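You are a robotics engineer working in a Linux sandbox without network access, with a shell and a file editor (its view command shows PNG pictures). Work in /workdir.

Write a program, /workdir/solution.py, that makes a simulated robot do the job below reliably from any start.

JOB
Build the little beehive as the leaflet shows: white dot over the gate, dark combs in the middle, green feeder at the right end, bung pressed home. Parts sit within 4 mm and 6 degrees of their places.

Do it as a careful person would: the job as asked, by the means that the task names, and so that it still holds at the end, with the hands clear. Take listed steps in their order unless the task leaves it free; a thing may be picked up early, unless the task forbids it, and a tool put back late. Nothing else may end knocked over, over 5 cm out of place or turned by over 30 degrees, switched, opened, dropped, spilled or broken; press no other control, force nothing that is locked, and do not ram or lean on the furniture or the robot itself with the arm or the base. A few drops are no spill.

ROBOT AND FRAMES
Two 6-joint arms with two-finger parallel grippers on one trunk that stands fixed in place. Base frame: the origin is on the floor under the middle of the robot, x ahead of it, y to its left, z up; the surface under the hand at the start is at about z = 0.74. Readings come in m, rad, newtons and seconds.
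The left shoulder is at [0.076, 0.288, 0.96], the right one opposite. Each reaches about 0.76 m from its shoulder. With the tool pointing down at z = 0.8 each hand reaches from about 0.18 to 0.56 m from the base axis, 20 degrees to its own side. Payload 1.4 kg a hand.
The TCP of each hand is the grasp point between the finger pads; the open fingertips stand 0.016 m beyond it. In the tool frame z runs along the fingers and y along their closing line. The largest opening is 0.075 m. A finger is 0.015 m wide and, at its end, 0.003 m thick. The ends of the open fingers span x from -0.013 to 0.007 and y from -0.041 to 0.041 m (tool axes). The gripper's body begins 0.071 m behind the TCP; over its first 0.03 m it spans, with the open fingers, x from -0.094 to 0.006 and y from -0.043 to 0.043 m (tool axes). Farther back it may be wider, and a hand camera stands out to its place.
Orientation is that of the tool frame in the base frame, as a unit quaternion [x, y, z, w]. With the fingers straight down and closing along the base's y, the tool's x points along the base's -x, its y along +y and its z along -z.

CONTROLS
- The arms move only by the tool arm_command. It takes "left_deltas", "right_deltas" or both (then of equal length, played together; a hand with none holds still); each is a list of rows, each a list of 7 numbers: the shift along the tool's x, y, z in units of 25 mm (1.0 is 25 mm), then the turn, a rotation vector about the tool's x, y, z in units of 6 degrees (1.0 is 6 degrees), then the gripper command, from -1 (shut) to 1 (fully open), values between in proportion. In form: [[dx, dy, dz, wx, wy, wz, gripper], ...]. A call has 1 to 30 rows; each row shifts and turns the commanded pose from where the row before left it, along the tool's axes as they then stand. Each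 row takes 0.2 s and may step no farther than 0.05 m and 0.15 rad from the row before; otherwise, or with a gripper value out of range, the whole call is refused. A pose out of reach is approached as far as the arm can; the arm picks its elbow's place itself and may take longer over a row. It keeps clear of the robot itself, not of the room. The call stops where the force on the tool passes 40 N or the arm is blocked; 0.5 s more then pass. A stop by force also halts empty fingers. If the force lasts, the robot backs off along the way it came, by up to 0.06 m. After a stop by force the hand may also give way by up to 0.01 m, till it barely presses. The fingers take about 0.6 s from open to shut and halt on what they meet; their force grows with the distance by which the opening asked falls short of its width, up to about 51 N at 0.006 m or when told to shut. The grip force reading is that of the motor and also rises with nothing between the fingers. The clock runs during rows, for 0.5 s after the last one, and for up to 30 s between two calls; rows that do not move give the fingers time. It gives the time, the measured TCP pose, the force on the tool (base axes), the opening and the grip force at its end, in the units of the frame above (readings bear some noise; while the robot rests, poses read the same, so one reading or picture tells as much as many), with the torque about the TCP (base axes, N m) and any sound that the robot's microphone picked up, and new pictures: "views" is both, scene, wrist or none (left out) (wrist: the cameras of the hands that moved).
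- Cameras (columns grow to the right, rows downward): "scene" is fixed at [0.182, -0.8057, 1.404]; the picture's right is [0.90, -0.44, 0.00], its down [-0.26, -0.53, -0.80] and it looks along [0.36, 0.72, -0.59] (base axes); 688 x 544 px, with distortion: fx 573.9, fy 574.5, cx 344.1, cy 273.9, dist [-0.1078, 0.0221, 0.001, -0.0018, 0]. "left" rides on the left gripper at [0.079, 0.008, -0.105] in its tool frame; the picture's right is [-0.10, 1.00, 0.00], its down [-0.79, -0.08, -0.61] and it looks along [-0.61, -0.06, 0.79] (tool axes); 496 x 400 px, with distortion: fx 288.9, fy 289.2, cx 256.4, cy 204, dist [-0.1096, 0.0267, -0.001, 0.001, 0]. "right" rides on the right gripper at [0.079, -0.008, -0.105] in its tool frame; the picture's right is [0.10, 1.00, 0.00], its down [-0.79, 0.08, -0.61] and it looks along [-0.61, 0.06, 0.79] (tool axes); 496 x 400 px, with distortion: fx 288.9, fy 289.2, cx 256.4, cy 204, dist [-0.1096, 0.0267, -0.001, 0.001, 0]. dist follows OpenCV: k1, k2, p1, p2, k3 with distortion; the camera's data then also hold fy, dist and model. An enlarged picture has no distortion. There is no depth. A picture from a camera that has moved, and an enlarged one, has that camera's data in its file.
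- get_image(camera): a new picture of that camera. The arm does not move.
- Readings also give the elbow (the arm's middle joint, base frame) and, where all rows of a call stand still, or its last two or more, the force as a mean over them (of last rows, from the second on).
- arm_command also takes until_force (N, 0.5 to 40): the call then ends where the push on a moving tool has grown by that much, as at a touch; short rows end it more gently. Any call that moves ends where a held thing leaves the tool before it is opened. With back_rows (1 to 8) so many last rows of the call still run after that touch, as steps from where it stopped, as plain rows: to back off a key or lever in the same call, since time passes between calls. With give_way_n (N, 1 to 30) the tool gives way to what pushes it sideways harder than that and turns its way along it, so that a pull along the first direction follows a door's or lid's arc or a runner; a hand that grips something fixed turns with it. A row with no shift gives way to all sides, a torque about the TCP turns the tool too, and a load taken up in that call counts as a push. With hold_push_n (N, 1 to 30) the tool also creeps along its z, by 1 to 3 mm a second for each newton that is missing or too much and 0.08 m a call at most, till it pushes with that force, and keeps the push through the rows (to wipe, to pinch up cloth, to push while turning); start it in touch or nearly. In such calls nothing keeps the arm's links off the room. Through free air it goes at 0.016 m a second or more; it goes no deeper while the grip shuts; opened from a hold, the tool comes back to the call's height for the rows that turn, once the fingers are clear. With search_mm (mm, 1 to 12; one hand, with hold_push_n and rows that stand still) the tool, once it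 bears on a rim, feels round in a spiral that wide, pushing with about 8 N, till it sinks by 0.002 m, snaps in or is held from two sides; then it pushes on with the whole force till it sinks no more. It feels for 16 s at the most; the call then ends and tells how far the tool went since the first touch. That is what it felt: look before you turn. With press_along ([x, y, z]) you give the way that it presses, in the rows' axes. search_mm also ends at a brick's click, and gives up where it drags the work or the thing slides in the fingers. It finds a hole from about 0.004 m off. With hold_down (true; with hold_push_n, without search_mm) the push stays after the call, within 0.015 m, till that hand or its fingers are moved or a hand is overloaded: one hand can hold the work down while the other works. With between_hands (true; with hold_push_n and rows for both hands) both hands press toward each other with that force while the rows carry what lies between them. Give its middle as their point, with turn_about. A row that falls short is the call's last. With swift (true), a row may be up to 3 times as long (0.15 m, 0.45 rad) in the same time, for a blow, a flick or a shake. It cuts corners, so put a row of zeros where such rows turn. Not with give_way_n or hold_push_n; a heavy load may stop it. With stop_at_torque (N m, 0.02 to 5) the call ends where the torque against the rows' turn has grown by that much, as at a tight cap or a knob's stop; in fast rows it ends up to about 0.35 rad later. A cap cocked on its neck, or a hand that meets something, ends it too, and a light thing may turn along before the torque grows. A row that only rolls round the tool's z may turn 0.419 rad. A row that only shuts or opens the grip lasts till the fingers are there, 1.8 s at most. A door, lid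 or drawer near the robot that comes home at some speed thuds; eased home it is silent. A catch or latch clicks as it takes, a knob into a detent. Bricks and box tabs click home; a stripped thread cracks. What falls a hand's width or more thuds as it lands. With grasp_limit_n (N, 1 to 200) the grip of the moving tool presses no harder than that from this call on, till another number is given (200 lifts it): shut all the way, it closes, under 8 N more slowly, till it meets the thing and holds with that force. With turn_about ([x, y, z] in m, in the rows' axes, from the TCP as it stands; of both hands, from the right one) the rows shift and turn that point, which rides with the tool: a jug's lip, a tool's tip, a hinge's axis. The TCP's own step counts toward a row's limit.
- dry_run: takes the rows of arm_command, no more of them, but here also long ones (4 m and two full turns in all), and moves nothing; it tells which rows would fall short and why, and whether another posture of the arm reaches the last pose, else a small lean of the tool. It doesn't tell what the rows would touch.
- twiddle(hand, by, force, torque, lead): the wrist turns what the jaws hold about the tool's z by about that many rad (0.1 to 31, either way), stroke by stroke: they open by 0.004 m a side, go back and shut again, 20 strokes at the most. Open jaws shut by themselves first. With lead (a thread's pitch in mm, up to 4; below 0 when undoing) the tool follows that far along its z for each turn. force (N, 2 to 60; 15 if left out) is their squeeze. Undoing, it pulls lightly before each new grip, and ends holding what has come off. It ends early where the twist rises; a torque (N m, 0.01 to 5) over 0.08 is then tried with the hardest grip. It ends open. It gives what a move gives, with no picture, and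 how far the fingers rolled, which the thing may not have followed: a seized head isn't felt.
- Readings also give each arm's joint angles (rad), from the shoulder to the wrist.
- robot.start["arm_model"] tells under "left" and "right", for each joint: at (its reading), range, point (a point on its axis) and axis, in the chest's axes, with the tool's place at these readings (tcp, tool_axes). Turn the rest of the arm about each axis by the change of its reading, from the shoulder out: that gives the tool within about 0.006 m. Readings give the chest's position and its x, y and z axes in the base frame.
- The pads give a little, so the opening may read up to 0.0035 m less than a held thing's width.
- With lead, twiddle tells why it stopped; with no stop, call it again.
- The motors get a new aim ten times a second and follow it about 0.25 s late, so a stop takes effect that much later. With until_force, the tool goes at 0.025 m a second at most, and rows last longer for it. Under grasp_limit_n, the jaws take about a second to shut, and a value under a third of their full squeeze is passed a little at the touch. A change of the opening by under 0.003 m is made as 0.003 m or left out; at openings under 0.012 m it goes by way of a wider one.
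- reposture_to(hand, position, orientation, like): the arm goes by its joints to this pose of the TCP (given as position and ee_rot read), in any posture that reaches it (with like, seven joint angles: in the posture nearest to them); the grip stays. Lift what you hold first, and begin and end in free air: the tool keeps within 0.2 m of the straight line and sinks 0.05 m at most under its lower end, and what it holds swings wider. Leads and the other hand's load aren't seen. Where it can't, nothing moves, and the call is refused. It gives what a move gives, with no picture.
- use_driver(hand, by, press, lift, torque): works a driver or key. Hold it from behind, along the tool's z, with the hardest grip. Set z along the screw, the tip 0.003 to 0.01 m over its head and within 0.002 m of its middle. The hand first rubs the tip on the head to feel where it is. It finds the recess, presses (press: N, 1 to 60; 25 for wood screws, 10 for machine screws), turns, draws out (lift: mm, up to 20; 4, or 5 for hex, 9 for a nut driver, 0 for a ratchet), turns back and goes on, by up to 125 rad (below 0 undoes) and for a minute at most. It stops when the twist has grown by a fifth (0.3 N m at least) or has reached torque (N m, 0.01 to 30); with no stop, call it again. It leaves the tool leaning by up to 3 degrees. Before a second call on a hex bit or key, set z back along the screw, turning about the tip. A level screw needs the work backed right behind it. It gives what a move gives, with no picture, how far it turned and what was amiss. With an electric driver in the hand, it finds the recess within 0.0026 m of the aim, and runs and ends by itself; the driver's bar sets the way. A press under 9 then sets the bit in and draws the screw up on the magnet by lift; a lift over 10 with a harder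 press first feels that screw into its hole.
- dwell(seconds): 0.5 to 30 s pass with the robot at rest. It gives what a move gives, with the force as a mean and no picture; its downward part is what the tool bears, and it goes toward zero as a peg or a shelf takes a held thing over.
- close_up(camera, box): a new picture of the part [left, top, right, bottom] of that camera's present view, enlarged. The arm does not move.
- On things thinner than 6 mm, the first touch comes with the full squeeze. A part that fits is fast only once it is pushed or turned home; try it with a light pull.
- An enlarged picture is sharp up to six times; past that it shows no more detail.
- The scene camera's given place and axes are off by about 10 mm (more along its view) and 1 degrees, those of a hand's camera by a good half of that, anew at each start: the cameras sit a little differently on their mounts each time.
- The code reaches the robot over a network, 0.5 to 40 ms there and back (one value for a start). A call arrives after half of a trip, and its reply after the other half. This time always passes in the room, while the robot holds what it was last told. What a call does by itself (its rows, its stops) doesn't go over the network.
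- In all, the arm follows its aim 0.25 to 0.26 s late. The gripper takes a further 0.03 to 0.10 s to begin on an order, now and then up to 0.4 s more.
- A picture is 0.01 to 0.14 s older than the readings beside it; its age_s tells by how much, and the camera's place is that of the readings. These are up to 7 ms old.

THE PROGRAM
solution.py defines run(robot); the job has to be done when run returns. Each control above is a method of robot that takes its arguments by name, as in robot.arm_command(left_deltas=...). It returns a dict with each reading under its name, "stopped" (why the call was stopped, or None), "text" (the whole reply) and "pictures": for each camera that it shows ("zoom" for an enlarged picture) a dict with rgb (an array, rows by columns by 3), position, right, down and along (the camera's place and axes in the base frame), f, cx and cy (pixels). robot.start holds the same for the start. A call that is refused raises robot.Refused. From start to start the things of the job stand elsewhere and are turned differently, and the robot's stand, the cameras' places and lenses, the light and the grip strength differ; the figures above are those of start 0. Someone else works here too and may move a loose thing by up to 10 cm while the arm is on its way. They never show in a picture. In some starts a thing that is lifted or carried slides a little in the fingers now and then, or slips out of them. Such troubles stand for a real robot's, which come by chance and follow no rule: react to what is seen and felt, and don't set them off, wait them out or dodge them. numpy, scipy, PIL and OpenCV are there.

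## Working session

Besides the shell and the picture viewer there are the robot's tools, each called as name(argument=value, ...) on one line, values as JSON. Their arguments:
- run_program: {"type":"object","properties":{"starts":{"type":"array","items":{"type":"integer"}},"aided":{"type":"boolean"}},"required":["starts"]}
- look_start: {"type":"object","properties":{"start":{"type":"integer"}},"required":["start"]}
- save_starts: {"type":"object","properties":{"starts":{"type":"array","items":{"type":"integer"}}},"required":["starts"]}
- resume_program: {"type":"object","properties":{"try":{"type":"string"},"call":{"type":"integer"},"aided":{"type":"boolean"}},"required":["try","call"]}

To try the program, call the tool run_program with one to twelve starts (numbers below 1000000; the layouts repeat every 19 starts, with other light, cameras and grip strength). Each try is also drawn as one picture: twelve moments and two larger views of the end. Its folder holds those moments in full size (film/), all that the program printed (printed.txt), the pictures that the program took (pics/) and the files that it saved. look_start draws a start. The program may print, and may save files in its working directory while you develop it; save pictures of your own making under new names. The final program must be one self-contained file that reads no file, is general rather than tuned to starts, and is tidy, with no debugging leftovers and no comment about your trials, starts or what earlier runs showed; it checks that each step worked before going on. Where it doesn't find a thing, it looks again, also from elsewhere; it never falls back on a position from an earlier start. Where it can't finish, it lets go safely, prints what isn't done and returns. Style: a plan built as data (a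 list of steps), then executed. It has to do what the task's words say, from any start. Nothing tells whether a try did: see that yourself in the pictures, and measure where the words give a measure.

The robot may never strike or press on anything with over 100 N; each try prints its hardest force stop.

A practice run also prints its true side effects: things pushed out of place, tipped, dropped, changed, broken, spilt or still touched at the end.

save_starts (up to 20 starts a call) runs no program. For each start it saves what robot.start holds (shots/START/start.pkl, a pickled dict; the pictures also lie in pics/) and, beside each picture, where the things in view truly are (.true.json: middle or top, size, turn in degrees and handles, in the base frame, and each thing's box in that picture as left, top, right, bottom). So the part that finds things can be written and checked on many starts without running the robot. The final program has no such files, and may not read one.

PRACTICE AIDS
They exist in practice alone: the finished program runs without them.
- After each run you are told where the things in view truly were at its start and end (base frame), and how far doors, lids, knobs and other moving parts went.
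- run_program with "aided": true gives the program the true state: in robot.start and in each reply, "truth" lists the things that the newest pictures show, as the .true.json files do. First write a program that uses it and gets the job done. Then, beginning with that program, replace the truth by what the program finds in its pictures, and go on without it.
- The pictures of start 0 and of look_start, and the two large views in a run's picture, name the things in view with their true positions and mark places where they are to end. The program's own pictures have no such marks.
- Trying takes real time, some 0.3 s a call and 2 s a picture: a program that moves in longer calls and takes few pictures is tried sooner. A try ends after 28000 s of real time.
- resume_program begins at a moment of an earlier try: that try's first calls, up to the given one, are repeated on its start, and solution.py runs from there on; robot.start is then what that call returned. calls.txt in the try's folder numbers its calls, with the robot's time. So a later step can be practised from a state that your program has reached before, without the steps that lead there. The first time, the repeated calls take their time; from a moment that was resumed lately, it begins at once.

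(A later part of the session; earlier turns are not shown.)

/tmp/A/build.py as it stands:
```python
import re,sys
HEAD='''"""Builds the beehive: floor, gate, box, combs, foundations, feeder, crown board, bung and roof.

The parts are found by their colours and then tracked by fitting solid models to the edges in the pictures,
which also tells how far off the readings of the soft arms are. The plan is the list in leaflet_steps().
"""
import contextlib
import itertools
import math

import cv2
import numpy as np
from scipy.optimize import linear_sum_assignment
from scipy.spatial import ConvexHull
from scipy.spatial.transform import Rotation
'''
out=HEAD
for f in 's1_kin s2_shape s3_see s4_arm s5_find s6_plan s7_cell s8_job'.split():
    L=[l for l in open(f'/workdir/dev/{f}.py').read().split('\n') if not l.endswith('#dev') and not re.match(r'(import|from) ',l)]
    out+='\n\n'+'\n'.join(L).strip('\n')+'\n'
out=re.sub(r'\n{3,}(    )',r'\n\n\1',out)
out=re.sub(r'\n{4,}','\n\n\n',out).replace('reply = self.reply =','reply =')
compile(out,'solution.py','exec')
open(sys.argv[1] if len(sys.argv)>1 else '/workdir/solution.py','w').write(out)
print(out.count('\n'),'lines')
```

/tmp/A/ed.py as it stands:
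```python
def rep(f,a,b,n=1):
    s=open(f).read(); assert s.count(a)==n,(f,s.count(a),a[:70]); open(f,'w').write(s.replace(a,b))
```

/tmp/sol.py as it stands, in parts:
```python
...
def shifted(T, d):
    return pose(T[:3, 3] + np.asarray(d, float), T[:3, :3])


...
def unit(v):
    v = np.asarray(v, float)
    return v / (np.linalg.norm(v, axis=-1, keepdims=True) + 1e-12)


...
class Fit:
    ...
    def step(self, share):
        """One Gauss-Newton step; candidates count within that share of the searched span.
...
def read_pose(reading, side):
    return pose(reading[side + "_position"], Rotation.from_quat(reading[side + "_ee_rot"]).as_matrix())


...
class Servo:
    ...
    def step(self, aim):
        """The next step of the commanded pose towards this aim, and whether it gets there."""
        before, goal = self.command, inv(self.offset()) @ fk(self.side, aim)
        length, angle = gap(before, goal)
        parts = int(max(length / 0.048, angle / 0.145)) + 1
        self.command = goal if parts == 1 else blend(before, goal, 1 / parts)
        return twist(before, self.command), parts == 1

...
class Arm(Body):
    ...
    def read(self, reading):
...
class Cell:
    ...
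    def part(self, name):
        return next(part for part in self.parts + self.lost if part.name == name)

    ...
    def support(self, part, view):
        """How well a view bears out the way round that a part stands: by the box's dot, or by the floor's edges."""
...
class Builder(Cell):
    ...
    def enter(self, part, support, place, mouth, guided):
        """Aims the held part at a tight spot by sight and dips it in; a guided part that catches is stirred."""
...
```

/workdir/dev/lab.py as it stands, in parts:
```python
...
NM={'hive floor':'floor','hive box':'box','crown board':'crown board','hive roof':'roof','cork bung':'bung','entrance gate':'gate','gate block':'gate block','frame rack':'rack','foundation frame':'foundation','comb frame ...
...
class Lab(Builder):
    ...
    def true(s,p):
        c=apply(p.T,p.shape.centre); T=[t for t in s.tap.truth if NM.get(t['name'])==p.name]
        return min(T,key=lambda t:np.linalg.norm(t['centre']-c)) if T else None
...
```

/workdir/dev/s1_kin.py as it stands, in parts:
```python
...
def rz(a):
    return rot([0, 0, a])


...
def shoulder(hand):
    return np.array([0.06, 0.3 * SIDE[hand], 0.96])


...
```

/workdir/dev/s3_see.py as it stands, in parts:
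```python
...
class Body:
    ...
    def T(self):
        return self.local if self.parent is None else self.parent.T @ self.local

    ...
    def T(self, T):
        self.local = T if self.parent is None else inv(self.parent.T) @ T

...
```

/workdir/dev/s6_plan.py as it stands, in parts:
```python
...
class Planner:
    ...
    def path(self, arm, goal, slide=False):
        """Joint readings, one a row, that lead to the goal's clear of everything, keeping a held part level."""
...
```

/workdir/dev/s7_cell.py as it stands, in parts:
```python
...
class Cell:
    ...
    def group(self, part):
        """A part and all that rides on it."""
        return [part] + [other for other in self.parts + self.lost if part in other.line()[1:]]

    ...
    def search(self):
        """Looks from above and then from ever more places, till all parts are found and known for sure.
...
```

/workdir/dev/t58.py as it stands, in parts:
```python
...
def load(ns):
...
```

View /tmp/s.png

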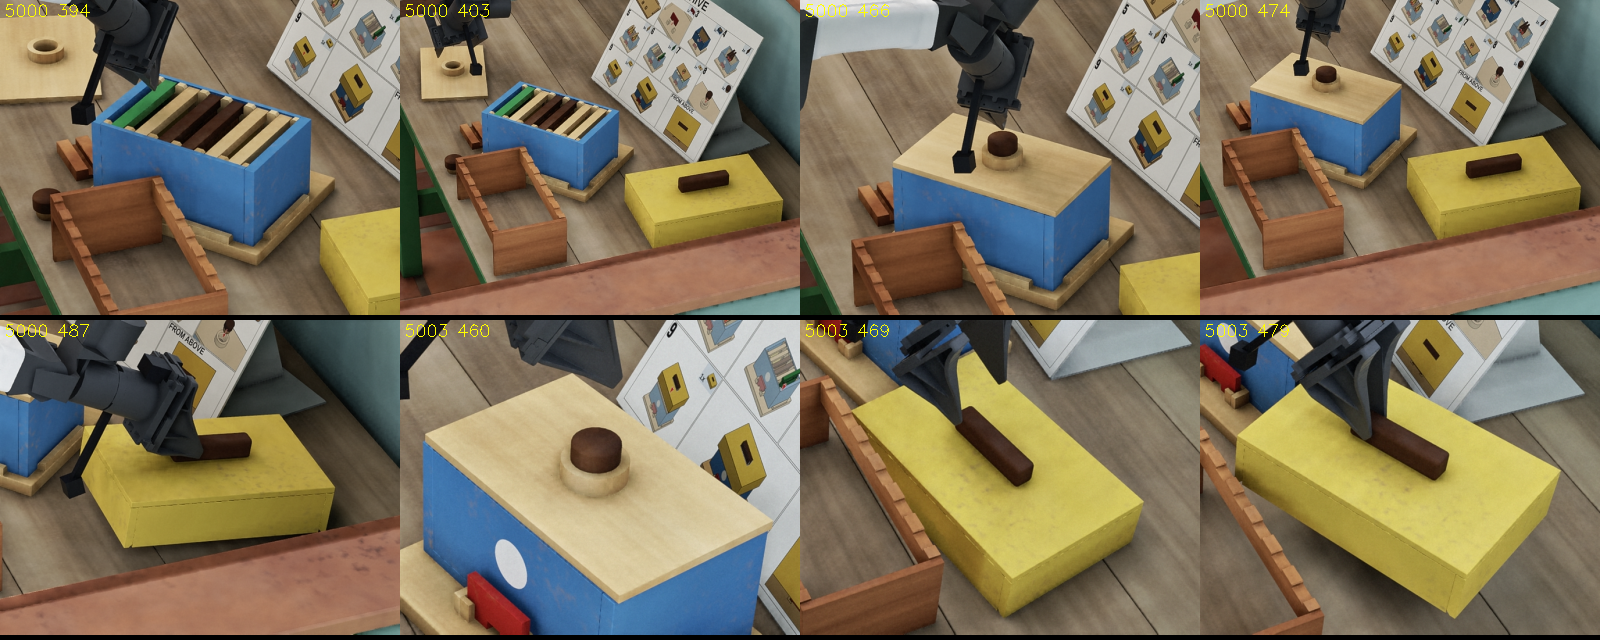

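```bash
cd /workdir/dev; export OMP_NUM_THREADS=1 OPENBLAS_NUM_THREADS=1; cat > /tmp/b8.py <<'EOF'
import sys,glob,pickle,re; sys.path.insert(0,'/workdir/dev')
from lab import *
np.set_printoptions(precision=2)
for name in('roof','crown'):
  A=[]
  for d in sum([sorted(glob.glob('/workdir/runs/'+a+'*')) for a in sys.argv[1:]],[]):
    try: st,log=pickle.load(open(d+'/log.pkl','rb'))
    except: continue
    if st['time_s']>0 or not st.get('truth'): continue
    L=open(d+'/log.txt').read().split('\n'); cur=None
    for l in L:
        if 'ROUTE' in l: cur=l.split('ROUTE ')[1]
        if cur and cur.startswith(name) and '] left ' in l:
            n=int(l[1:].split()[0]); T={}
            for nm,k,r in log[:n]:
                for t in r.get('truth') or []: T[NM.get(t['name'])]=t
                if nm=='arm_command': h='left' if 'left_deltas' in k else 'right'; H=read_pose(r,h)
            b,p=T['box'],T['roof' if name=='roof' else 'crown board']; true=(np.array(p['centre'])-b['centre'])*1e3
            err=np.array(re.search(r'err \[([^]]*)\]',l).group(1).split(),float) if 'err [' in l else np.zeros(3)
            e=rz(math.radians(b['yaw']))@err; w=np.array(b['centre'])-shoulder(h); Rr=rz(math.atan2(w[1],w[0])); Rh=rz(math.atan2(H[1,2],H[0,2]))
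            if np.hypot(*true[:2])<7: A.append(np.r_[true[:2],(true@Rr)[:2],(true@Rh)[:2],(e@Rr)[:2],np.hypot(*true[:2])])
            break
  A=np.array(A); print(name,len(A),'world/radial/hand/belief err radial/norm\n',A.mean(0),'\n',A.std(0), A[:,-1].max())
EOF
python3 /tmp/b8.py 039 040 041 042 043 045 049
```

```text
roof 28 world/radial/hand/belief err radial/norm
 [ 1.54  0.25  1.58  0.21  1.09  0.32 -0.18 -0.53  1.97] 
 [0.91 1.18 0.84 1.18 0.95 1.56 0.77 0.87 0.88] 4.123105625617664
crown 29 world/radial/hand/belief err radial/norm
 [ 0.76 -0.28  0.81  0.13  0.77  0.28 -0.07 -0.01  1.17] 
 [0.82 0.78 0.71 0.87 0.74 0.84 0.44 0.68 0.75] 2.2360679774997916
```

```bash
cd /workdir; ls; cmp solution.py dev/cand1.py && echo same; wc -l solution.py; ls runs | tail -3; grep -n "aim_off" dev/s*.py
```

```text
dev
dev_bak1
dev_bak10
dev_bak11
dev_bak2
dev_bak3
dev_bak4
dev_bak5
dev_bak6
dev_bak7
dev_bak8
dev_bak9
lay.py
pics
runs
shots
solution.py
start0
same
2585 solution.py
052_start5007
052_start5008
052_start5009
dev/s8_job.py:27:        self.tries, self.aim_off = 0, np.zeros(3)  # how often it was set down; what that showed the aim to be off by
dev/s8_job.py:260:            self.enter(part, support, shifted(place, -step.aim_off), mouth, step.guided)
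dev/s8_job.py:277:            step.aim_off = np.clip(step.aim_off + 0.6 * (part.local - place)[:3, 3] * (1, 1, 0), -0.002, 0.002)
```

```bash
cd /workdir/dev; cat s8_job.py
```

```text
from s7_cell import *  #dev

# ---------------------------------------------------------------- the job


class Mouth:
    """A tight spot, met `height` above the seat by the part's section at `level`. All in mm."""

    def __init__(self, height, within, level=0, aside=(0, 0)):
        self.height, self.within, self.key = height / 1000, within, pose((0, 0, level / 1000))
        tight, wide = 1.5 * np.eye(2)[np.argsort(within)]
        self.aims = (np.array([0 * tight, 0 * tight, tight, -tight, wide, -wide]) + aside) / 1000


class Step:
    """Put a part of this name on the one named `on`, at this place (mm), by way of these tight spots.

    A part that is `guided` is set down with a light push, and one that `snaps` is then pressed home.
    One that `covers` shuts in those before it; one that goes `over` another is centred between that and its support.
    """

    def __init__(self, name, on=None, place=(0, 0, 0), mouths=(), guided=True, snaps=False, covers=False, over=None):
        self.name, self.on, self.place, self.mouths = name, on, pose(np.array(place) / 1000), mouths
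        self.guided, self.snaps, self.covers, self.over = guided, snaps, covers, over
        self.play = spread((0.6, 0.6, 2.5), (1.5, 1.5, 0.6)) if guided else spread((2.5, 2.5, 0.2), (0.15, 0.15, 1.5))
        self.part, self.rounds, self.failures, self.accepted = None, 0, 0, False
        self.tries, self.aim_off = 0, np.zeros(3)  # how often it was set down; what that showed the aim to be off by


def slot(name, k):
    return Step(name, "box", (34 * (k - 3.5), 0, 11.3), [Mouth(86, (2.0, 1.5)), Mouth(13.5, (1.5, 0.5), level=85)])


def leaflet_steps():
    return [Step("floor"),
            Step("gate", "floor", (0, -68, 18.5), [Mouth(17.5, (0.6, 1.0))]),
            Step("box", "floor", (0, 17.3, 17.7), [Mouth(18, (1.2, 0.8), aside=(0, 1.7))], covers=True),
            slot("comb", 3), slot("comb", 4),
            slot("foundation", 1), slot("foundation", 2), slot("foundation", 5),
            slot("feeder", 6),
            Step("crown board", "box", (0, 0, 110), [Mouth(0, (0.8, 0.8))], guided=False, covers=True),
            Step("bung", "crown board", (0, 0, 10.5), [Mouth(14, (0.8, 0.8))], snaps=True),
            Step("roof", "box", (0, 0, 97.6), [Mouth(21.4, (1.2, 1.2)), Mouth(0, (0.8, 0.8))], guided=False, covers=True,
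                 over="crown board")]


HOVER = 0.007
LOOSE = (3, 3, 5, 2.5, 2.5, 2.5)
FINGERTIP = pose((0.0069, 0, 0.016))
PUSHES = (19, 21, 23, 25, 27, 29)
SEATED = np.array([0.0012, 0.0012, 0.0002, 0.002, 0.002, 0.012])  # the play of a guided part that has gone home
MOST_ROUNDS = 12


class Builder(Cell):
    """Carries out the steps."""

    def __init__(self, robot, steps):
        super().__init__(robot)
        self.steps, self.site, self.sliding, self.grasp, self.taken = steps, None, False, None, None

    def holder(self):
        return next((arm for arm in self.arms.values() if arm.held), None)

    def check_grip(self, arm):
        if arm.gap < 0.003:
            raise Mishap(f"the {arm.held.name} slipped out")

    def carry(self, arm, T):
        """Takes the held part to a pose."""
        self.travel(arm, T @ inv(arm.held.local), self.sliding)
        self.check_grip(arm)

    # ------------------------------------------------------------ taking and leaving

    def approach(self, arm, part, G):
        """Goes over a grasp, and makes sure that nothing has been moved meanwhile."""
        expected = part.T
        self.travel(arm, raised(expected @ G, 0.04))
        if not self.survey():
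            self.look(arm, part)
            if gap(expected, part.T)[0] < 0.02:
                return
        self.grasp = None
        raise Mishap("something has been moved")

    def close_on(self, arm, part, g, G):
        """Goes down over a grasp and shuts the fingers."""
        arm.settle(raised(part.T @ G, 0.04), LOOSE, tries=3)
        arm.glide(part.T @ G)
        miss = arm.settle(part.T @ G, (2.5, 1.5, 1.8, 2, 2, 2), tries=5)
        self.note("at grasp", miss_of(arm.T, part.T @ G))  #dev
        if miss > 3:
            raise Mishap(f"the fingers did not get to the {part.name}")
        arm.grip(0.0)
        self.note("gap", arm.gap)  #dev
        if not -0.005 < arm.gap - part.kind.width[g] < 0.006:
            self.doubt(part, spread(4, 3))
            raise Mishap(f"the fingers missed the {part.name}")

    def hold(self, arm, part, g):
        """Counts a part as held, and as centred between the fingers."""
        if part.parent not in self.arms.values():
            part.haunts.append((part.parent, part.local))
        part.attach(arm)
        part.local = shifted(part.local, (0, -(part.local @ part.kind.G[g])[1, 3], 0))
        arm.held, self.taken, part.fallen = part, inv(part.kind.G[g]), False
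        self.belief.reset(part, self.in_hand(arm, (2.5, 0.8, 2.5), 2.5))
        arm.unsettle(spread(1.5, 0.4))

    def take(self, part, hand, g, skew):
        arm, kind, support = self.arms[hand], part.kind, part.parent
        self.park(self.arms[OTHER[hand]])
        G = kind.skewed(skew)[g]
        self.grasp, arm.opening = (part, hand, g), OPEN if skew else kind.opening[g]
        self.approach(arm, part, G)
        self.close_on(arm, part, g, G)
        self.hold(arm, part, g)
        self.sliding = kind.slide[g]
        if skew:
            self.check_swing(arm, part, g)
        if support is not None:
            self.doubt(support.line()[-1], FLAT)
        if not self.sliding:
            arm.servo.bear(kind.weight)
            arm.glide(raised(arm.T, self.planner.headroom(arm, arm.T, kind.rise)))
            self.check_grip(arm)
            self.look(arm, part)

    def check_swing(self, arm, part, g):
        """Sees where a part that the fingers have swung round sits in them; held by its very end, it is drawn back and left."""
        part.local = inv(part.kind.G[g])
        station = part.T
        self.doubt(part, spread((14, 1, 2), (0, 0, 8)))
        arm.relax(arm.q)
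        self.look(arm, part)
        if abs(inv(part.local)[0, 3]) > part.kind.G[:, 0, 3].max() + 0.005:
            self.sliding, self.grasp = True, None
            arm.glide(shifted(arm.T, (station - part.T)[:3, 3] * (1, 1, 0)), 0.005, learn=False)
            self.leave(arm, station)
            raise Mishap(f"the {part.name} has to be taken anew")
        part.haunts.append((None, flat(*part.T[:2, 3], TABLE_Z, yaw_of(part.T))))

    def let_go(self, arm, q, play, support=None):
        part = arm.held
        arm.relax(q)
        self.check_grip(arm)
        arm.grip(min(arm.gap + play, OPEN))
        part.attach(support)
        arm.held, self.sliding = None, False
        if support is None:
            part.T = flat(*part.T[:2, 3], TABLE_Z, yaw_of(part.T))
        self.belief.reset(part, 16 * FLAT if support is None else spread(3, 2))
        arm.unsettle(spread(1.5, 0.4))

    def back_off(self, arm):
        """Draws the hand up and, at the end of the arm's reach, a little inward."""
        inward = unit((shoulder(arm.side) - arm.T[:3, 3]) * (1, 1, 0))
        for way in [height * UP for height in (0.045, 0.03)] + [0.03 * UP + back * inward for back in (0.004, 0.008, 0.015)]:
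            if arm.joints_for(shifted(arm.T, way))[1] > -0.02:
                return arm.glide(shifted(arm.T, way), learn=False)

    def pass_over(self, part, station, hand, g):
        giver, arm, kind = self.holder(), self.arms[hand], part.kind
        self.park(arm)
        self.carry(giver, station)
        giver.settle(station, (6, 6, 6, 2, 2, 3), part.local, tries=3)
        self.look(giver, part)
        self.grasp, arm.opening = (part, hand, g), kind.opening[g]
        self.travel(arm, raised(part.T @ kind.G[g], 0.04))
        self.look(arm, part)
        self.close_on(arm, part, g, kind.G[g])
        giver.held = None
        self.hold(arm, part, g)
        giver.relax(giver.q)
        arm.relax(arm.q, kind.weight)
        giver.grip(kind.opening[g] + 0.01)
        self.back_off(giver)
        self.park(giver)
        self.check_grip(arm)
        self.look(arm, part)

    def set_down(self, part, station):
        """Puts the held part on the table."""
        arm = self.holder()
        self.carry(arm, raised(station, 0.002 if self.sliding else 0.025))
        self.look(arm, part)
        if self.sliding:
            arm.settle(station, (4, 4, 9, 5, 5, 1.5), part.local, tries=3)
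        else:
            arm.settle(raised(station, 0.02), (4, 4, 6, 1.5, 1.5, 2), part.local, tries=4)
        self.leave(arm, station)

    def leave(self, arm, station):
        """Lowers the held part to a place just beneath it, and lets go."""
        part = arm.held
        if not self.sliding:
            arm.glide(raised(station, -0.004) @ inv(part.local), 0.006, learn=False)
        self.let_go(arm, arm.q, 0.02)
        self.back_off(arm)
        self.look(arm, part)

    def lay_down(self, arm):
        """Puts down a part that cannot be carried on; one that hangs askew swings level as it lands."""
        arm.held.local = self.taken
        station = self.planner.refuge(arm)
        self.carry(arm, raised(station, 0.025))
        self.leave(arm, station)

    # ------------------------------------------------------------ fitting parts together

    def enter(self, part, support, place, mouth, guided):
        """Aims the held part at a tight spot by sight and dips it in; a guided part that catches is stirred."""
        arm = self.holder()

        def height():
            return (part.T @ mouth.key - support.T @ place @ mouth.key)[2, 3] - mouth.height

        for aim in mouth.aims:
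            entry = shifted(place, np.r_[aim, mouth.height])
            if abs(height() - HOVER) > 0.005:
                arm.glide(support.T @ raised(entry, HOVER + 0.001) @ inv(part.local), 0.008, learn=False)
            for _ in range(3):
                self.look(arm, part, support)
                before = arm.q
                off = arm.settle(support.T @ entry @ mouth.key, mouth.within + (3, 1.1, 1.1, 0.7), part.local @ mouth.key, hover=HOVER)
                self.note("aimed", np.array([off]), twist(support.T @ entry @ mouth.key, part.T @ mouth.key), part, support)  #dev
                if np.abs(arm.q - before).max() < 0.025 and off < 1.5:
                    break
            if off > 3:
                raise Mishap(f"the {part.name} cannot be brought over its place")
            q, above = arm.q, height()
            for depth in (0.008, 0.017):
                deep_enough = min(-0.0065, height() - 0.003)
                arm.dip(q, part.local @ mouth.key, above + depth)
                self.check_grip(arm)
                self.note("dipped", twist(support.T @ entry @ mouth.key, part.T @ mouth.key), part, support)  #dev
                if height() < deep_enough if mouth.height else 0.003 - depth < height() < 0.006:
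                    return
            if guided:
                deep_enough = min(-0.0065, height() - 0.003)
                arm.stir(support.T @ raised(entry, -0.002) @ mouth.key, part.local @ mouth.key)
                self.check_grip(arm)
                self.doubt(support.line()[-1], FLAT)
                self.note("stirred", twist(support.T @ entry @ mouth.key, part.T @ mouth.key), part, support)  #dev
                if height() < deep_enough:
                    return
        raise Mishap(f"the {part.name} does not go in")

    def seat(self, part, step, support, place):
        """Brings the held part over its place, passes it through the tight spots, and sets it down."""
        arm = self.holder()
        over = raised(place, self.planner.headroom(arm, support.T @ place @ inv(part.local), part.kind.rise + 0.006))
        self.carry(arm, support.T @ over)
        part.haunts.append((support, place))
        if part.kind.rise > step.mouths[0].height + 0.015:
            self.look(arm, part, support)
            arm.settle(support.T @ over, (3, 3, 6, 1.5, 1.5, 1.5), part.local, tries=3)
        for mouth in step.mouths:
            self.enter(part, support, shifted(place, -step.aim_off), mouth, step.guided)
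        q = arm.q
        if step.guided:
            arm.glide(support.T @ place @ inv(part.local), 0.005, learn=False)
            q = arm.joints_for(support.T @ place @ inv(part.local))[0]
            self.note("down", twist(support.T @ place, part.T), part, support)  #dev
            arm.press(2.0, q)
            self.note("pressed", twist(support.T @ place, part.T), part, support)  #dev
        self.doubt(support.line()[-1], FLAT)
        self.let_go(arm, q, 0.008, support)
        part.local = place @ nudge(step.play @ np.linalg.solve(step.play + spread(1.5, 0.8), twist(place, part.local)))
        self.belief.reset(part, step.play)
        step.tries, step.accepted = step.tries + 1, False
        self.back_off(arm)
        self.look(arm, part, support)
        self.note("left", twist(support.T @ place, part.T), part, support)  #dev
        if not step.guided:
            step.aim_off = np.clip(step.aim_off + 0.6 * (part.local - place)[:3, 3] * (1, 1, 0), -0.002, 0.002)
        elif self.placed(step) and not step.snaps:
            part.local = place @ nudge(np.clip(twist(place, part.local), -SEATED, SEATED))
            self.belief.reset(part, np.diag((SEATED / 2 + 0.0002) ** 2))

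    def press_home(self, part):
        """Presses on a part's top with the shut fingertips, harder at each call, and listens for its snap."""
        cost = self.planner.picking(part, part.T[None])[0]
        h, g = np.unravel_index(cost.argmin(), cost.shape)
        arm = self.arms[HANDS[h]]
        self.park(self.arms[OTHER[arm.side]])
        self.grasp, arm.opening = (part, arm.side, g), 0.0
        touch = pose(part.shape.hi[2] * UP, part.kind.G[g, :3, :3]) @ pose((0.002, 0, 0))
        self.travel(arm, raised(part.T @ touch @ inv(FINGERTIP), 0.015))
        self.look(arm, part, part.parent)
        off = arm.settle(part.T @ touch, (2, 2, 3, 4, 4, 4), FINGERTIP, hover=HOVER)
        self.note("over", off, miss_of(arm.T @ FINGERTIP, part.T @ touch))  #dev
        if off > 2:
            raise Mishap(f"the fingers did not get to the {part.name}")
        arm.dip(arm.q, FINGERTIP, (arm.T @ FINGERTIP - part.T @ touch)[2, 3] + 0.006)
        q, self.heard = arm.q, ""
        self.note("touch", miss_of(arm.T @ FINGERTIP, part.T @ touch), part, part.parent)  #dev
        try:
            arm.push(PUSHES[part.pushes], q)
        finally:
            part.pushes += 1
            part.snapped = "snap" in self.heard or part.pushes == len(PUSHES)
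        self.note("push", miss_of(arm.T @ FINGERTIP, part.T @ touch), part, part.parent)  #dev
        arm.relax(q)
        self.doubt(part.parent, 4 * FLAT)
        self.back_off(arm)
        self.look(arm, part, part.parent)

    # ------------------------------------------------------------ working through the steps

    def prepare(self):
        """Gets to know the cameras and the table, and gives each step its part."""
        self.calibrate()
        self.name_frames()
        self.note("calibrated")  #dev
        self.planner.map_table(Colours(self.overview, []).table)
        pool = list(self.parts)
        for step in self.steps:
            step.part = next(part for part in pool if part.name == step.name)
            pool.remove(step.part)

    def choose_site(self, leeway):
        places = {None: np.eye(4)}
        jobs = []
        for step in self.steps:
            places[step.name] = places[step.on] @ step.place
            if step.on is None or not self.placed(step):
                jobs.append((step.part, places[step.name]))
        self.site = self.planner.site(jobs, leeway)
        self.note("site", self.site[:2, 3] * 1000, math.degrees(yaw_of(self.site)), self.planner.detail)  #dev
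        self.watch(np.r_[TABLE_TOP, apply(self.site, self.kinds["box"].skin * (1, 1, 1.8))])

    def goal(self, step):
        return self.site if step.on is None else self.part(step.on).T @ step.place

    def placed(self, step):
        part = step.part
        if part not in self.parts or part.parent in self.arms.values():
            return False
        if step.on is None:
            return self.part("box").parent is part or (self.site is not None and np.less(gap(self.site, part.T), (0.007, 0.04)).all())
        off = min((twist(goal, part.T) for goal in part.kind.copies(self.goal(step))), key=lambda off: abs(off[5]))
        aside = 0.006 if step.guided else min(0.0017 + 0.0004 * step.tries + 0.001 * step.accepted, 0.0035)
        step.accepted = (np.hypot(*off[:2]) < aside and -0.006 < off[2] < 0.0033 and np.hypot(*off[3:5]) < math.radians(3)
                         and (part.kind.round or abs(off[5]) < math.radians(4)))
        return step.accepted

    def done(self, step):
        return self.placed(step) and (step.part.snapped or not step.snaps)

    def beyond_help(self, step):
        """Whether a part that sits on its support is best left as it is."""
        part = step.part
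        loaded = part.name == "box" and len(self.group(part)) > 1
        return step.on is not None and part.parent is self.part(step.on) and (loaded or step.rounds >= MOST_ROUNDS)

    def due(self):
        """The step to work on: that of the part in hand, or else the first one that is open and not shut in."""
        over = [self.done(step) or self.beyond_help(step) for step in self.steps]
        first = max([k for k, step in enumerate(self.steps) if step.covers and over[k]], default=0)
        open_steps = [step for k, step in enumerate(self.steps) if k >= first and not over[k]]
        return next(iter([step for step in self.steps if step.part.parent in self.arms.values()] + open_steps), None)

    def advance(self, step):
        """Plans a part's way to its place, and carries it out up to where the part is next put down."""
        part = step.part
        if step.snaps and self.placed(step):
            return self.press_home(part)
        if step.over and not step.tries:
            step.place[:2, 3] = np.clip(self.part(step.over).local[:2, 3] / 2, -0.001, 0.001)
        if step.on is None:
            self.choose_site(2 * step.rounds)
        elif step.tries or step.failures:
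            self.inspect(part)
        if self.placed(step):
            return None
        moves = self.planner.route(part, self.goal(step), self.holder() is not None and step.failures % 3 == 2)
        self.note("route", part, moves)  #dev
        if moves is None and self.holder():
            return self.lay_down(self.holder())
        if moves is None:
            raise Mishap(f"the {part.name} is out of reach")
        for move in moves:
            if move[0] == "take":
                self.take(part, *move[1:])
                if move[3] and not self.sliding and part.kind.nearest(inv(part.local)) != move[2]:
                    return None
            elif move[0] == "pass":
                self.pass_over(part, *move[1:])
            elif move is moves[-1] and step.on is not None:
                support = self.part(step.on)
                places = part.kind.copies(step.place)
                return self.seat(part, step, support, min(places, key=lambda place: gap(support.T @ place, move[1])[1]))
            else:
                if step.on is None:
                    self.site = None
                return self.set_down(part, move[1])

    def recover(self, mishap):
        """Gets the hands clear after a mishap, and notes what has to be sought."""
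        if self.grasp and not isinstance(mishap, Astray):
            self.planner.shun(*self.grasp)
        self.grasp = None
        for arm in sorted(self.arms.values(), key=lambda arm: arm.held is not None):
            part = arm.held
            if part and arm.gap < 0.003:
                self.lose(part)
                arm.held, self.sliding, part.fallen = None, False, True
                arm.servo.bear(0.0)
            elif part and self.sliding:
                self.let_go(arm, arm.q, 0.02)
            if not arm.held and not arm.opening:
                arm.grip(min(max(arm.gap, 0.016) + 0.014, OPEN))
            for _ in range(3):
                if self.planner.clearance(arm) < 0.012:
                    self.back_off(arm)
        if isinstance(mishap, Astray) and mishap.part in self.parts and mishap.part.parent not in self.arms.values():
            self.lose(mishap.part)

    def build(self):
        """Works on till all steps are done or one has failed too often."""
        mishap, step, setbacks = None, None, 0
        while setbacks < 40:
            try:
                if mishap:
                    self.recover(mishap)
                mishap = None
                if step:
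                    self.survey()
                self.search()
                if self.lost:
                    return
                if self.steps[0].part is None:
                    self.prepare()
                step = self.due()
                if step is None or step.rounds >= MOST_ROUNDS:
                    return
                step.rounds += 1
                self.keep()  #dev
                self.advance(step)
            except (Mishap, self.robot.Refused) as error:
                self.note("MISHAP", error)  #dev
                mishap, setbacks = error, setbacks + 1
                if step:
                    step.failures += 1

    def keep(self):  #dev
        pass  #dev

    def finish(self):
        """Puts down what is still held, draws the hands back, and tells what is not done."""
        for attempt in range(5):
            try:
                arm = self.holder()
                if arm and attempt < 2:
                    self.lay_down(arm)
                elif arm:
                    self.leave(arm, self.planner.landing(arm.held))
                for arm in self.arms.values():
                    self.park(arm)
                break
            except (Mishap, self.robot.Refused) as error:
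                with contextlib.suppress(Mishap, self.robot.Refused):
                    self.recover(error)
        for part in self.lost:
            print(f"Not found: the {part.name}")
        undone = [step.name for step in self.steps if not self.done(step)]
        print("Not done: " + ", ".join(undone) if undone else "The beehive is built.")


def run(robot):
    builder = Builder(robot, leaflet_steps())
    builder.build()
    builder.finish()
```

```bash
cd /workdir; cp -r dev dev_bak12; cd dev; grep -n "weight" s*.py | head -30; grep -n "def shifted" -A4 s*.py; grep -n "def shoulder" -A3 s*.py; grep -n "def dip" -A22 s*.py; cat ver.py; cat ed.py
```

```text
s3_see.py:195:        """Miss of each point in pixels and its weight, blending the candidates within sigma."""
s3_see.py:257:        weight = np.concatenate([np.where(e.stuff[0] != e.stuff[1], 1.0, 0.5) for e in self.edges])
s3_see.py:259:        A, place, score, span, weight = A[pick], place[pick], score[pick], span[pick], weight[pick]
s3_see.py:269:            return w.max(2) @ weight - 0.7 * (U * U).sum(1), miss, w
s3_see.py:278:            miss, w = (w * miss).sum(2) / (total + 1e-9), total / (total + 0.15) * weight / sigma ** 2
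s4_arm.py:43:    then the shift and turn of the commanded pose, and the weight in the hand.
s4_arm.py:65:    def bear(self, weight):
s4_arm.py:66:        self.forget(self.LOAD, 0.25 * weight)
s4_arm.py:67:        self.x[self.LOAD] = weight
s4_arm.py:184:        weight = np.array([7.0, 7, 7, 1, 1, 1])
s4_arm.py:185:        J, miss = jacobian(side, q) * weight[:, None], miss_of(fk(side, q), read_pose(reading, side)) * weight
s4_arm.py:346:    def relax(self, q, weight=0.0):
s4_arm.py:349:        self.servo.bear(weight)
s6_plan.py:60:    """A sort of part: its shape, how many ways round it looks the same, its weight, and its grasps.
s6_plan.py:66:    def __init__(self, shape, turns=1, weight=0.0, rise=0.03, spots=(), pad=(0, 0, 0), passable=False, skews=()):
s6_plan.py:67:        self.shape, self.turns, self.weight, self.rise, self.skews = shape, turns, weight, rise, skews
s6_plan.py:220:        cost[s, :, g] += crowding(((d - RADII) * COUNTS).min(1) / (1 + kind.weight / 5) + 0.003 * self.daring)[:, None]
s7_cell.py:211:        if part.kind.weight > 2 or part.fallen:
s8_job.py:125:            arm.servo.bear(kind.weight)
s8_job.py:176:        arm.relax(arm.q, kind.weight)
s1_kin.py:50:def shifted(T, d):
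s1_kin.py-51-    return pose(T[:3, 3] + np.asarray(d, float), T[:3, :3])
s1_kin.py-52-
s1_kin.py-53-
s1_kin.py-54-def yaw_of(T):
s1_kin.py:103:def shoulder(hand):
s1_kin.py-104-    return np.array([0.06, 0.3 * SIDE[hand], 0.96])
s1_kin.py-105-
s1_kin.py-106-
s4_arm.py:322:    def dip(self, q, offset, depth):
s4_arm.py-323-        """Lowers a pose that rides on the hand by the shoulder alone; friction holds the other joints."""
s4_arm.py-324-        self.servo.sense = np.eye(6)[1]
s4_arm.py-325-        self.ease_to(self.led(q - depth / self.motions(offset)[2, 1] * self.servo.sense), 0.015)
s4_arm.py-326-
s4_arm.py-327-    def stir(self, T, offset):
s4_arm.py-328-        """Presses down lightly while a pose that rides on the hand circles round this one and twists to and fro."""
s4_arm.py-329-        t = np.linspace(0, 2 * math.pi, 21)
s4_arm.py-330-        sizes = np.minimum(np.minimum(t, t[::-1]), 1.0)[:, None] * (0.0055, 0.0055, 0, 0.045)
s4_arm.py-331-        way = [T @ flat(*each) @ inv(offset) for each in sizes * np.c_[np.cos(2 * t), np.sin(2 * t), t, np.sin(3 * t)]]
s4_arm.py-332-        aims = self.ahead_of(self.joints_for(np.array(way))[0], 2.2)
s4_arm.py-333-        self.send(aims + [aims[-1]] * 2)
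s4_arm.py-334-
s4_arm.py-335-    def press(self, force, q):
s4_arm.py-336-        """Presses down on what the hand bears on at these joint readings."""
s4_arm.py-337-        self.servo.sense = np.clip(-force * self.effort(q, UP) / 0.004, -1, 1)
s4_arm.py-338-        self.ease_to(self.led(q, force * (1 + FLEX)))
s4_arm.py-339-
s4_arm.py-340-    def push(self, force, q):
s4_arm.py-341-        """Presses like that for a moment only."""
s4_arm.py-342-        self.servo.sense = np.clip(-force * self.effort(q, UP) / 0.004, -1, 1)
s4_arm.py-343-        aim = self.led(q, force * (1 + FLEX))
s4_arm.py-344-        self.ease_to(aim, max(0.04, np.abs(aim - self.servo.aim()).max() / 9), back=True)
# verification sheet: run prefix, dict start->(box x,y,yaw) true at end
import sys,glob,json,cv2,numpy as np
sys.path.insert(0,'/workdir/dev')
from s8_job import *
def go(run,ends,out='/tmp/s.png',W=250):
    rows=[]
    for st,(x,y,yaw) in ends.items():
        d=glob.glob(f'/workdir/runs/{run}_start{st}')[0]; B=flat(x,y,.758,math.radians(yaw))
        fs=sorted(glob.glob(d+'/pics/*_zoom.json')+glob.glob(d+'/pics/*_left.json')+glob.glob(d+'/pics/*_right.json'),key=lambda f:int(f.split('/')[-1].split('_')[0])); R=[]
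        for f in fs:
            j=json.load(open(f)); im=cv2.imread(f[:-5]+'.png')[...,::-1]; j['rgb']=im; j.setdefault('f',j.get('fx'))
            v=View(j,Body('c',None,camera_pose(j))); P=apply(B,block((-.13,.13),(-.1,.09),(-.018,.15),0)[0]); uv,z=v.project(P)
            top=v.project(apply(B,block((-.1,.1),(-.06,.06),(.11,),0)[0]))[0]
            if z.min()<.03: continue
            m=np.zeros(im.shape[:2],np.uint8); cv2.fillConvexPoly(m,cv2.convexHull(np.clip(top,-2e3,2e3).astype(np.int32)),1)
            t=tones(v.soft[m>0]) if m.sum()>200 else None
            fr=[float((suits(t,k)>.6).mean()) for k in (GREEN,DARK,PINE,YELLOW,BLACK)] if t else [0]*5
            g=v.project(apply(B,block((-.05,.05),(-.1,-.07),(-.002,.04),0)[0]))[0]; m=np.zeros(im.shape[:2],np.uint8); cv2.fillConvexPoly(m,cv2.convexHull(np.clip(g,-2e3,2e3).astype(np.int32)),1)
            red=(suits(tones(v.soft[m>0]),RED)>.6).sum() if m.any() else 0
            dt=v.project(apply(B,np.insert(circle(.018,12)+(0,.0654),1,-.0735,axis=1)))[0]; m=np.zeros(im.shape[:2],np.uint8); cv2.fillConvexPoly(m,cv2.convexHull(np.clip(dt,-2e3,2e3).astype(np.int32)),1)
            front=apply(inv(B),v.camera.T[:3,3])[1]<-.09
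            wh=(suits(tones(v.soft[m>0]),WHITE)>.5).sum()*front if m.any() else 0
            R.append(dict(f=f,zoom='zoom' in f,uv=uv,fr=fr,all=v.inside(top,0).all(),red=red,wh=wh))
        Z=[r for r in R if r['zoom'] and r['all']]
        G=[r for r in Z if r['fr'][0]>.04]; late=G[-12:]
        full=max(late,key=lambda r:r['fr'][0]+r['fr'][1]-2*r['fr'][4]+.004*late.index(r))
        after=Z[Z.index(G[-1])+1:]; C=[r for r in after if r['fr'][1]>.02 and r['fr'][2]>.55 and r['fr'][4]<.03 and r['fr'][3]<.5] or after
        gate=max(R,key=lambda r:min(r['red'],3*r['wh'])+.02*r['red'])
        row=[]
        for r in (gate,full,C[-1],Z[-1]):
            im=cv2.imread(r['f'][:-5]+'.png'); lo,hi=r['uv'].min(0),r['uv'].max(0); c=(lo+hi)/2; h=(hi-lo).max()/2
            if not r['zoom']: c,h=np.array([248,200]),248
            M=np.array([[W/2/h,0,W/2-c[0]*W/2/h],[0,W/2/h,W/2-c[1]*W/2/h]]); o=cv2.warpAffine(cv2.GaussianBlur(im,(0,0),.7),M,(W,W))
            o=(255*(o/255.)**.7).astype('uint8'); cv2.putText(o,f"{st} {r['f'].split('/')[-1][:-5]}",(3,14),0,.5,(0,255,255),1); row.append(o)
        rows.append(np.hstack(row))
    if len(rows)%2: rows.append(0*rows[0])
    n=len(rows)//2; cv2.imwrite(out,np.hstack([np.vstack(rows[:n]),np.vstack(rows[n:])]))
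def rep(f,a,b,n=1):
    s=open(f).read(); assert s.count(a)==n,(f,s.count(a),a[:70]); open(f,'w').write(s.replace(a,b))
```

```bash
cd /workdir/dev; sed -n 58,135p s6_plan.py
```

```text
class Kind:
    """A sort of part: its shape, how many ways round it looks the same, its weight, and its grasps.

    Each spot is (point, headings, width, opening, cost, whether the part may only be slid), in mm and degrees;
    `pad` is the point between the fingers that goes there.
    """

    def __init__(self, shape, turns=1, weight=0.0, rise=0.03, spots=(), pad=(0, 0, 0), passable=False, skews=()):
        self.shape, self.turns, self.weight, self.rise, self.skews = shape, turns, weight, rise, skews
        self.round = turns > 2
        size = shape.hi - shape.lo
        grid = [np.linspace(a, b, int(n / 0.022) + 2) for a, b, n in zip(shape.lo, shape.hi, size)]
        P = np.stack(np.meshgrid(*grid), -1).reshape(-1, 3)
        self.skin = P[((P == shape.lo) | (P == shape.hi)).any(1)]
        rows = [(pose(np.array(point) / 1000, tool_axes(*np.radians([heading, lean]))) @ pose(np.array(pad) / -1000),
                 width / 1000, opening / 1000, cost + (lean / 48) ** 2, slide)
                for point, headings, width, opening, cost, slide in spots for heading in headings for lean in LEANS]
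        if rows:
            G, width, opening, cost, slide = (np.array(column) for column in zip(*rows))
            spheres = np.array([hand_spheres(each)[0] for each in opening])
            P = carried(G, spheres)
            own = np.min([distances(P + UP * h, [Body("", shape, np.eye(4))]) for h in (0, 0.02, 0.045)], 0) - RADII
            cost = cost + crowding(own[:, ~FINGERS].min(1))
            ok = np.isfinite(cost)
            self.G, self.width, self.opening, self.cost, self.slide, self.spheres, P = (
                each[ok] for each in (G, width, opening, cost, slide, spheres, P))
            apart = np.array([(np.linalg.norm(p[:, None] - P[:, None], axis=3) - RADII - RADII[:, None]).min((1, 2))
                              for p in P]) if passable else None
            self.clash = None if apart is None else crowding(0.5 * (apart - 0.016))

    def unlike(self, G):
        """How far each grasp is from this one."""
        return ((self.G - G) ** 2).sum((1, 2)) / 0.05 + ((self.G - G)[:, :3, 3] ** 2).sum(1) / 0.02 ** 2

    def nearest(self, G):
        """The grasp for lifting that is most like this one."""
        return np.where(self.slide, np.inf, self.unlike(G)).argmin()

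    def skewed(self, angle):
        """The grasps with the hand turned about the upright; it reaches farther, for the closing fingers squeeze the part outward."""
        S = self.G.copy()
        S[:, :3, 3] += 0.04 * abs(angle) ** 2.5 * (unit(self.G[:, :3, 2] * (1, 1, 0)) - 0.08 * UP)
        S[:, :3, :3] = rz(angle) @ self.G[:, :3, :3]
        return S

    def copies(self, T):
        """The poses in which the part looks the same."""
        return np.array([T @ flat(0, 0, 0, 2 * math.pi * k / self.turns) for k in range(self.turns)])


def frame_kind(shape):
    spots = [((0, y, 99), (h,), 18, 31, (y / 36) ** 2, LIFT)
             for h in (90, -90) for y in np.sign(h) * np.array([-42, -28, -14, 0, 20])]
    return Kind(shape, 2, 0.8, 0.11, spots, passable=True)


def make_kinds():
    posts = [((x, -68, 36), (0, 90, 180, 270), 20, 42, cost, way) for x in (-34, 34) for cost, way in ((8, LIFT), (0, SLIDE))]
    rails = [((x, 96.6, 36), (0, 180), 11, 34, 1, SLIDE) for x in (-70, 0, 70)]
    rails += [((x, y, 36), (90, 270), 11, 34, 1, SLIDE) for x in (-124.8, 124.8) for y in (-15, 50)]
    walls = [((x, y, 100), (0, 180), 14, 40, (x / 40) ** 2, LIFT) for x in (-68, -34, 0, 34, 68) for y in (-66, 66)]
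    walls += [((x, y, 98), (90, 270), 14, 40, 3 + abs(y) / 20, LIFT) for x in (-111, 111) for y in (-30, 0, 30)]
    handle = [((x, 0, 85), (0, 180), 20, 46, (x / 30) ** 2, LIFT) for x in (-39, -30, -16, 0, 16, 30, 39)]
    handle += [((x, 0, 93), (0, 180), 20, 46, 0, SLIDE) for x in (-24, 0, 24)]
    return {
        "floor": Kind(floor_shape(), 1, 3.5, 0.025, posts + rails),
        "gate": Kind(gate_shape(), 2, 0.2, 0.035, [((x, 0, 36), (0, 180), 8, 32, abs(x) / 8, LIFT) for x in (-12, 0, 12)]),
        "box": Kind(box_shape(), 1, 3.6, 0.05, walls),
        "comb": frame_kind(frame_shape(DARK, 9.9)),
        "foundation": frame_kind(frame_shape(PINE, 1)),
        "feeder": frame_kind(feeder_shape()),
        "crown board": Kind(crown_shape(), 2, 1.3, 0.03, [((0, 0, 15), ROUND, 52, 75, 0, LIFT)], TIP),
        "bung": Kind(bung_shape(), len(ROUND), 0.2, 0.04, [((0, 0, 22), ROUND, 38, 58, 0, LIFT)], TIP),
        "roof": Kind(roof_shape(), 2, 3.5, 0.075, handle, passable=True, skews=(15, 28, 40, 50)),
        "frame": Kind(any_frame_shape(), 2),
        "rack": Kind(rack_shape(), 2), "gate block": Kind(holder_shape(), 2), "leaflet": Kind(leaflet_shape())}
```

```bash
cd /workdir/dev; export OMP_NUM_THREADS=1 OPENBLAS_NUM_THREADS=1; python3 - <<'E'
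from ed import rep
rep('s8_job.py','''        for mouth in step.mouths:
            self.enter(part, support, shifted(place, -step.aim_off), mouth, step.guided)
''','''        outward = unit((support.T[:3, 3] - shoulder(arm.side)) * (1, 1, 0)) @ support.T[:3, :3]
        for mouth in step.mouths:
            drift = 0 if mouth.height else DRIFT * part.kind.weight * outward
            self.enter(part, support, shifted(place, -step.aim_off - drift), mouth, step.guided)
''')
rep('s8_job.py','''HOVER = 0.007
''','''HOVER = 0.007
DRIFT = 0.0004  # how far the soft arm stretches outward as it is relieved of a load, in m per N
''')
E
python3 build.py /tmp/sol.py; python3 /tmp/unused.py; python3 build.py; diff ../solution.py cand1.py
```

```text
2588 lines
unused ['_']
undefined []
long []
2588 lines
2177d2176
< DRIFT = 0.0004  # how far the soft arm stretches outward as it is relieved of a load, in m per N
2384d2382
<         outward = unit((support.T[:3, 3] - shoulder(arm.side)) * (1, 1, 0)) @ support.T[:3, :3]
2386,2387c2384
<             drift = 0 if mouth.height else DRIFT * part.kind.weight * outward
<             self.enter(part, support, shifted(place, -step.aim_off - drift), mouth, step.guided)
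---
>             self.enter(part, support, shifted(place, -step.aim_off), mouth, step.guided)
```

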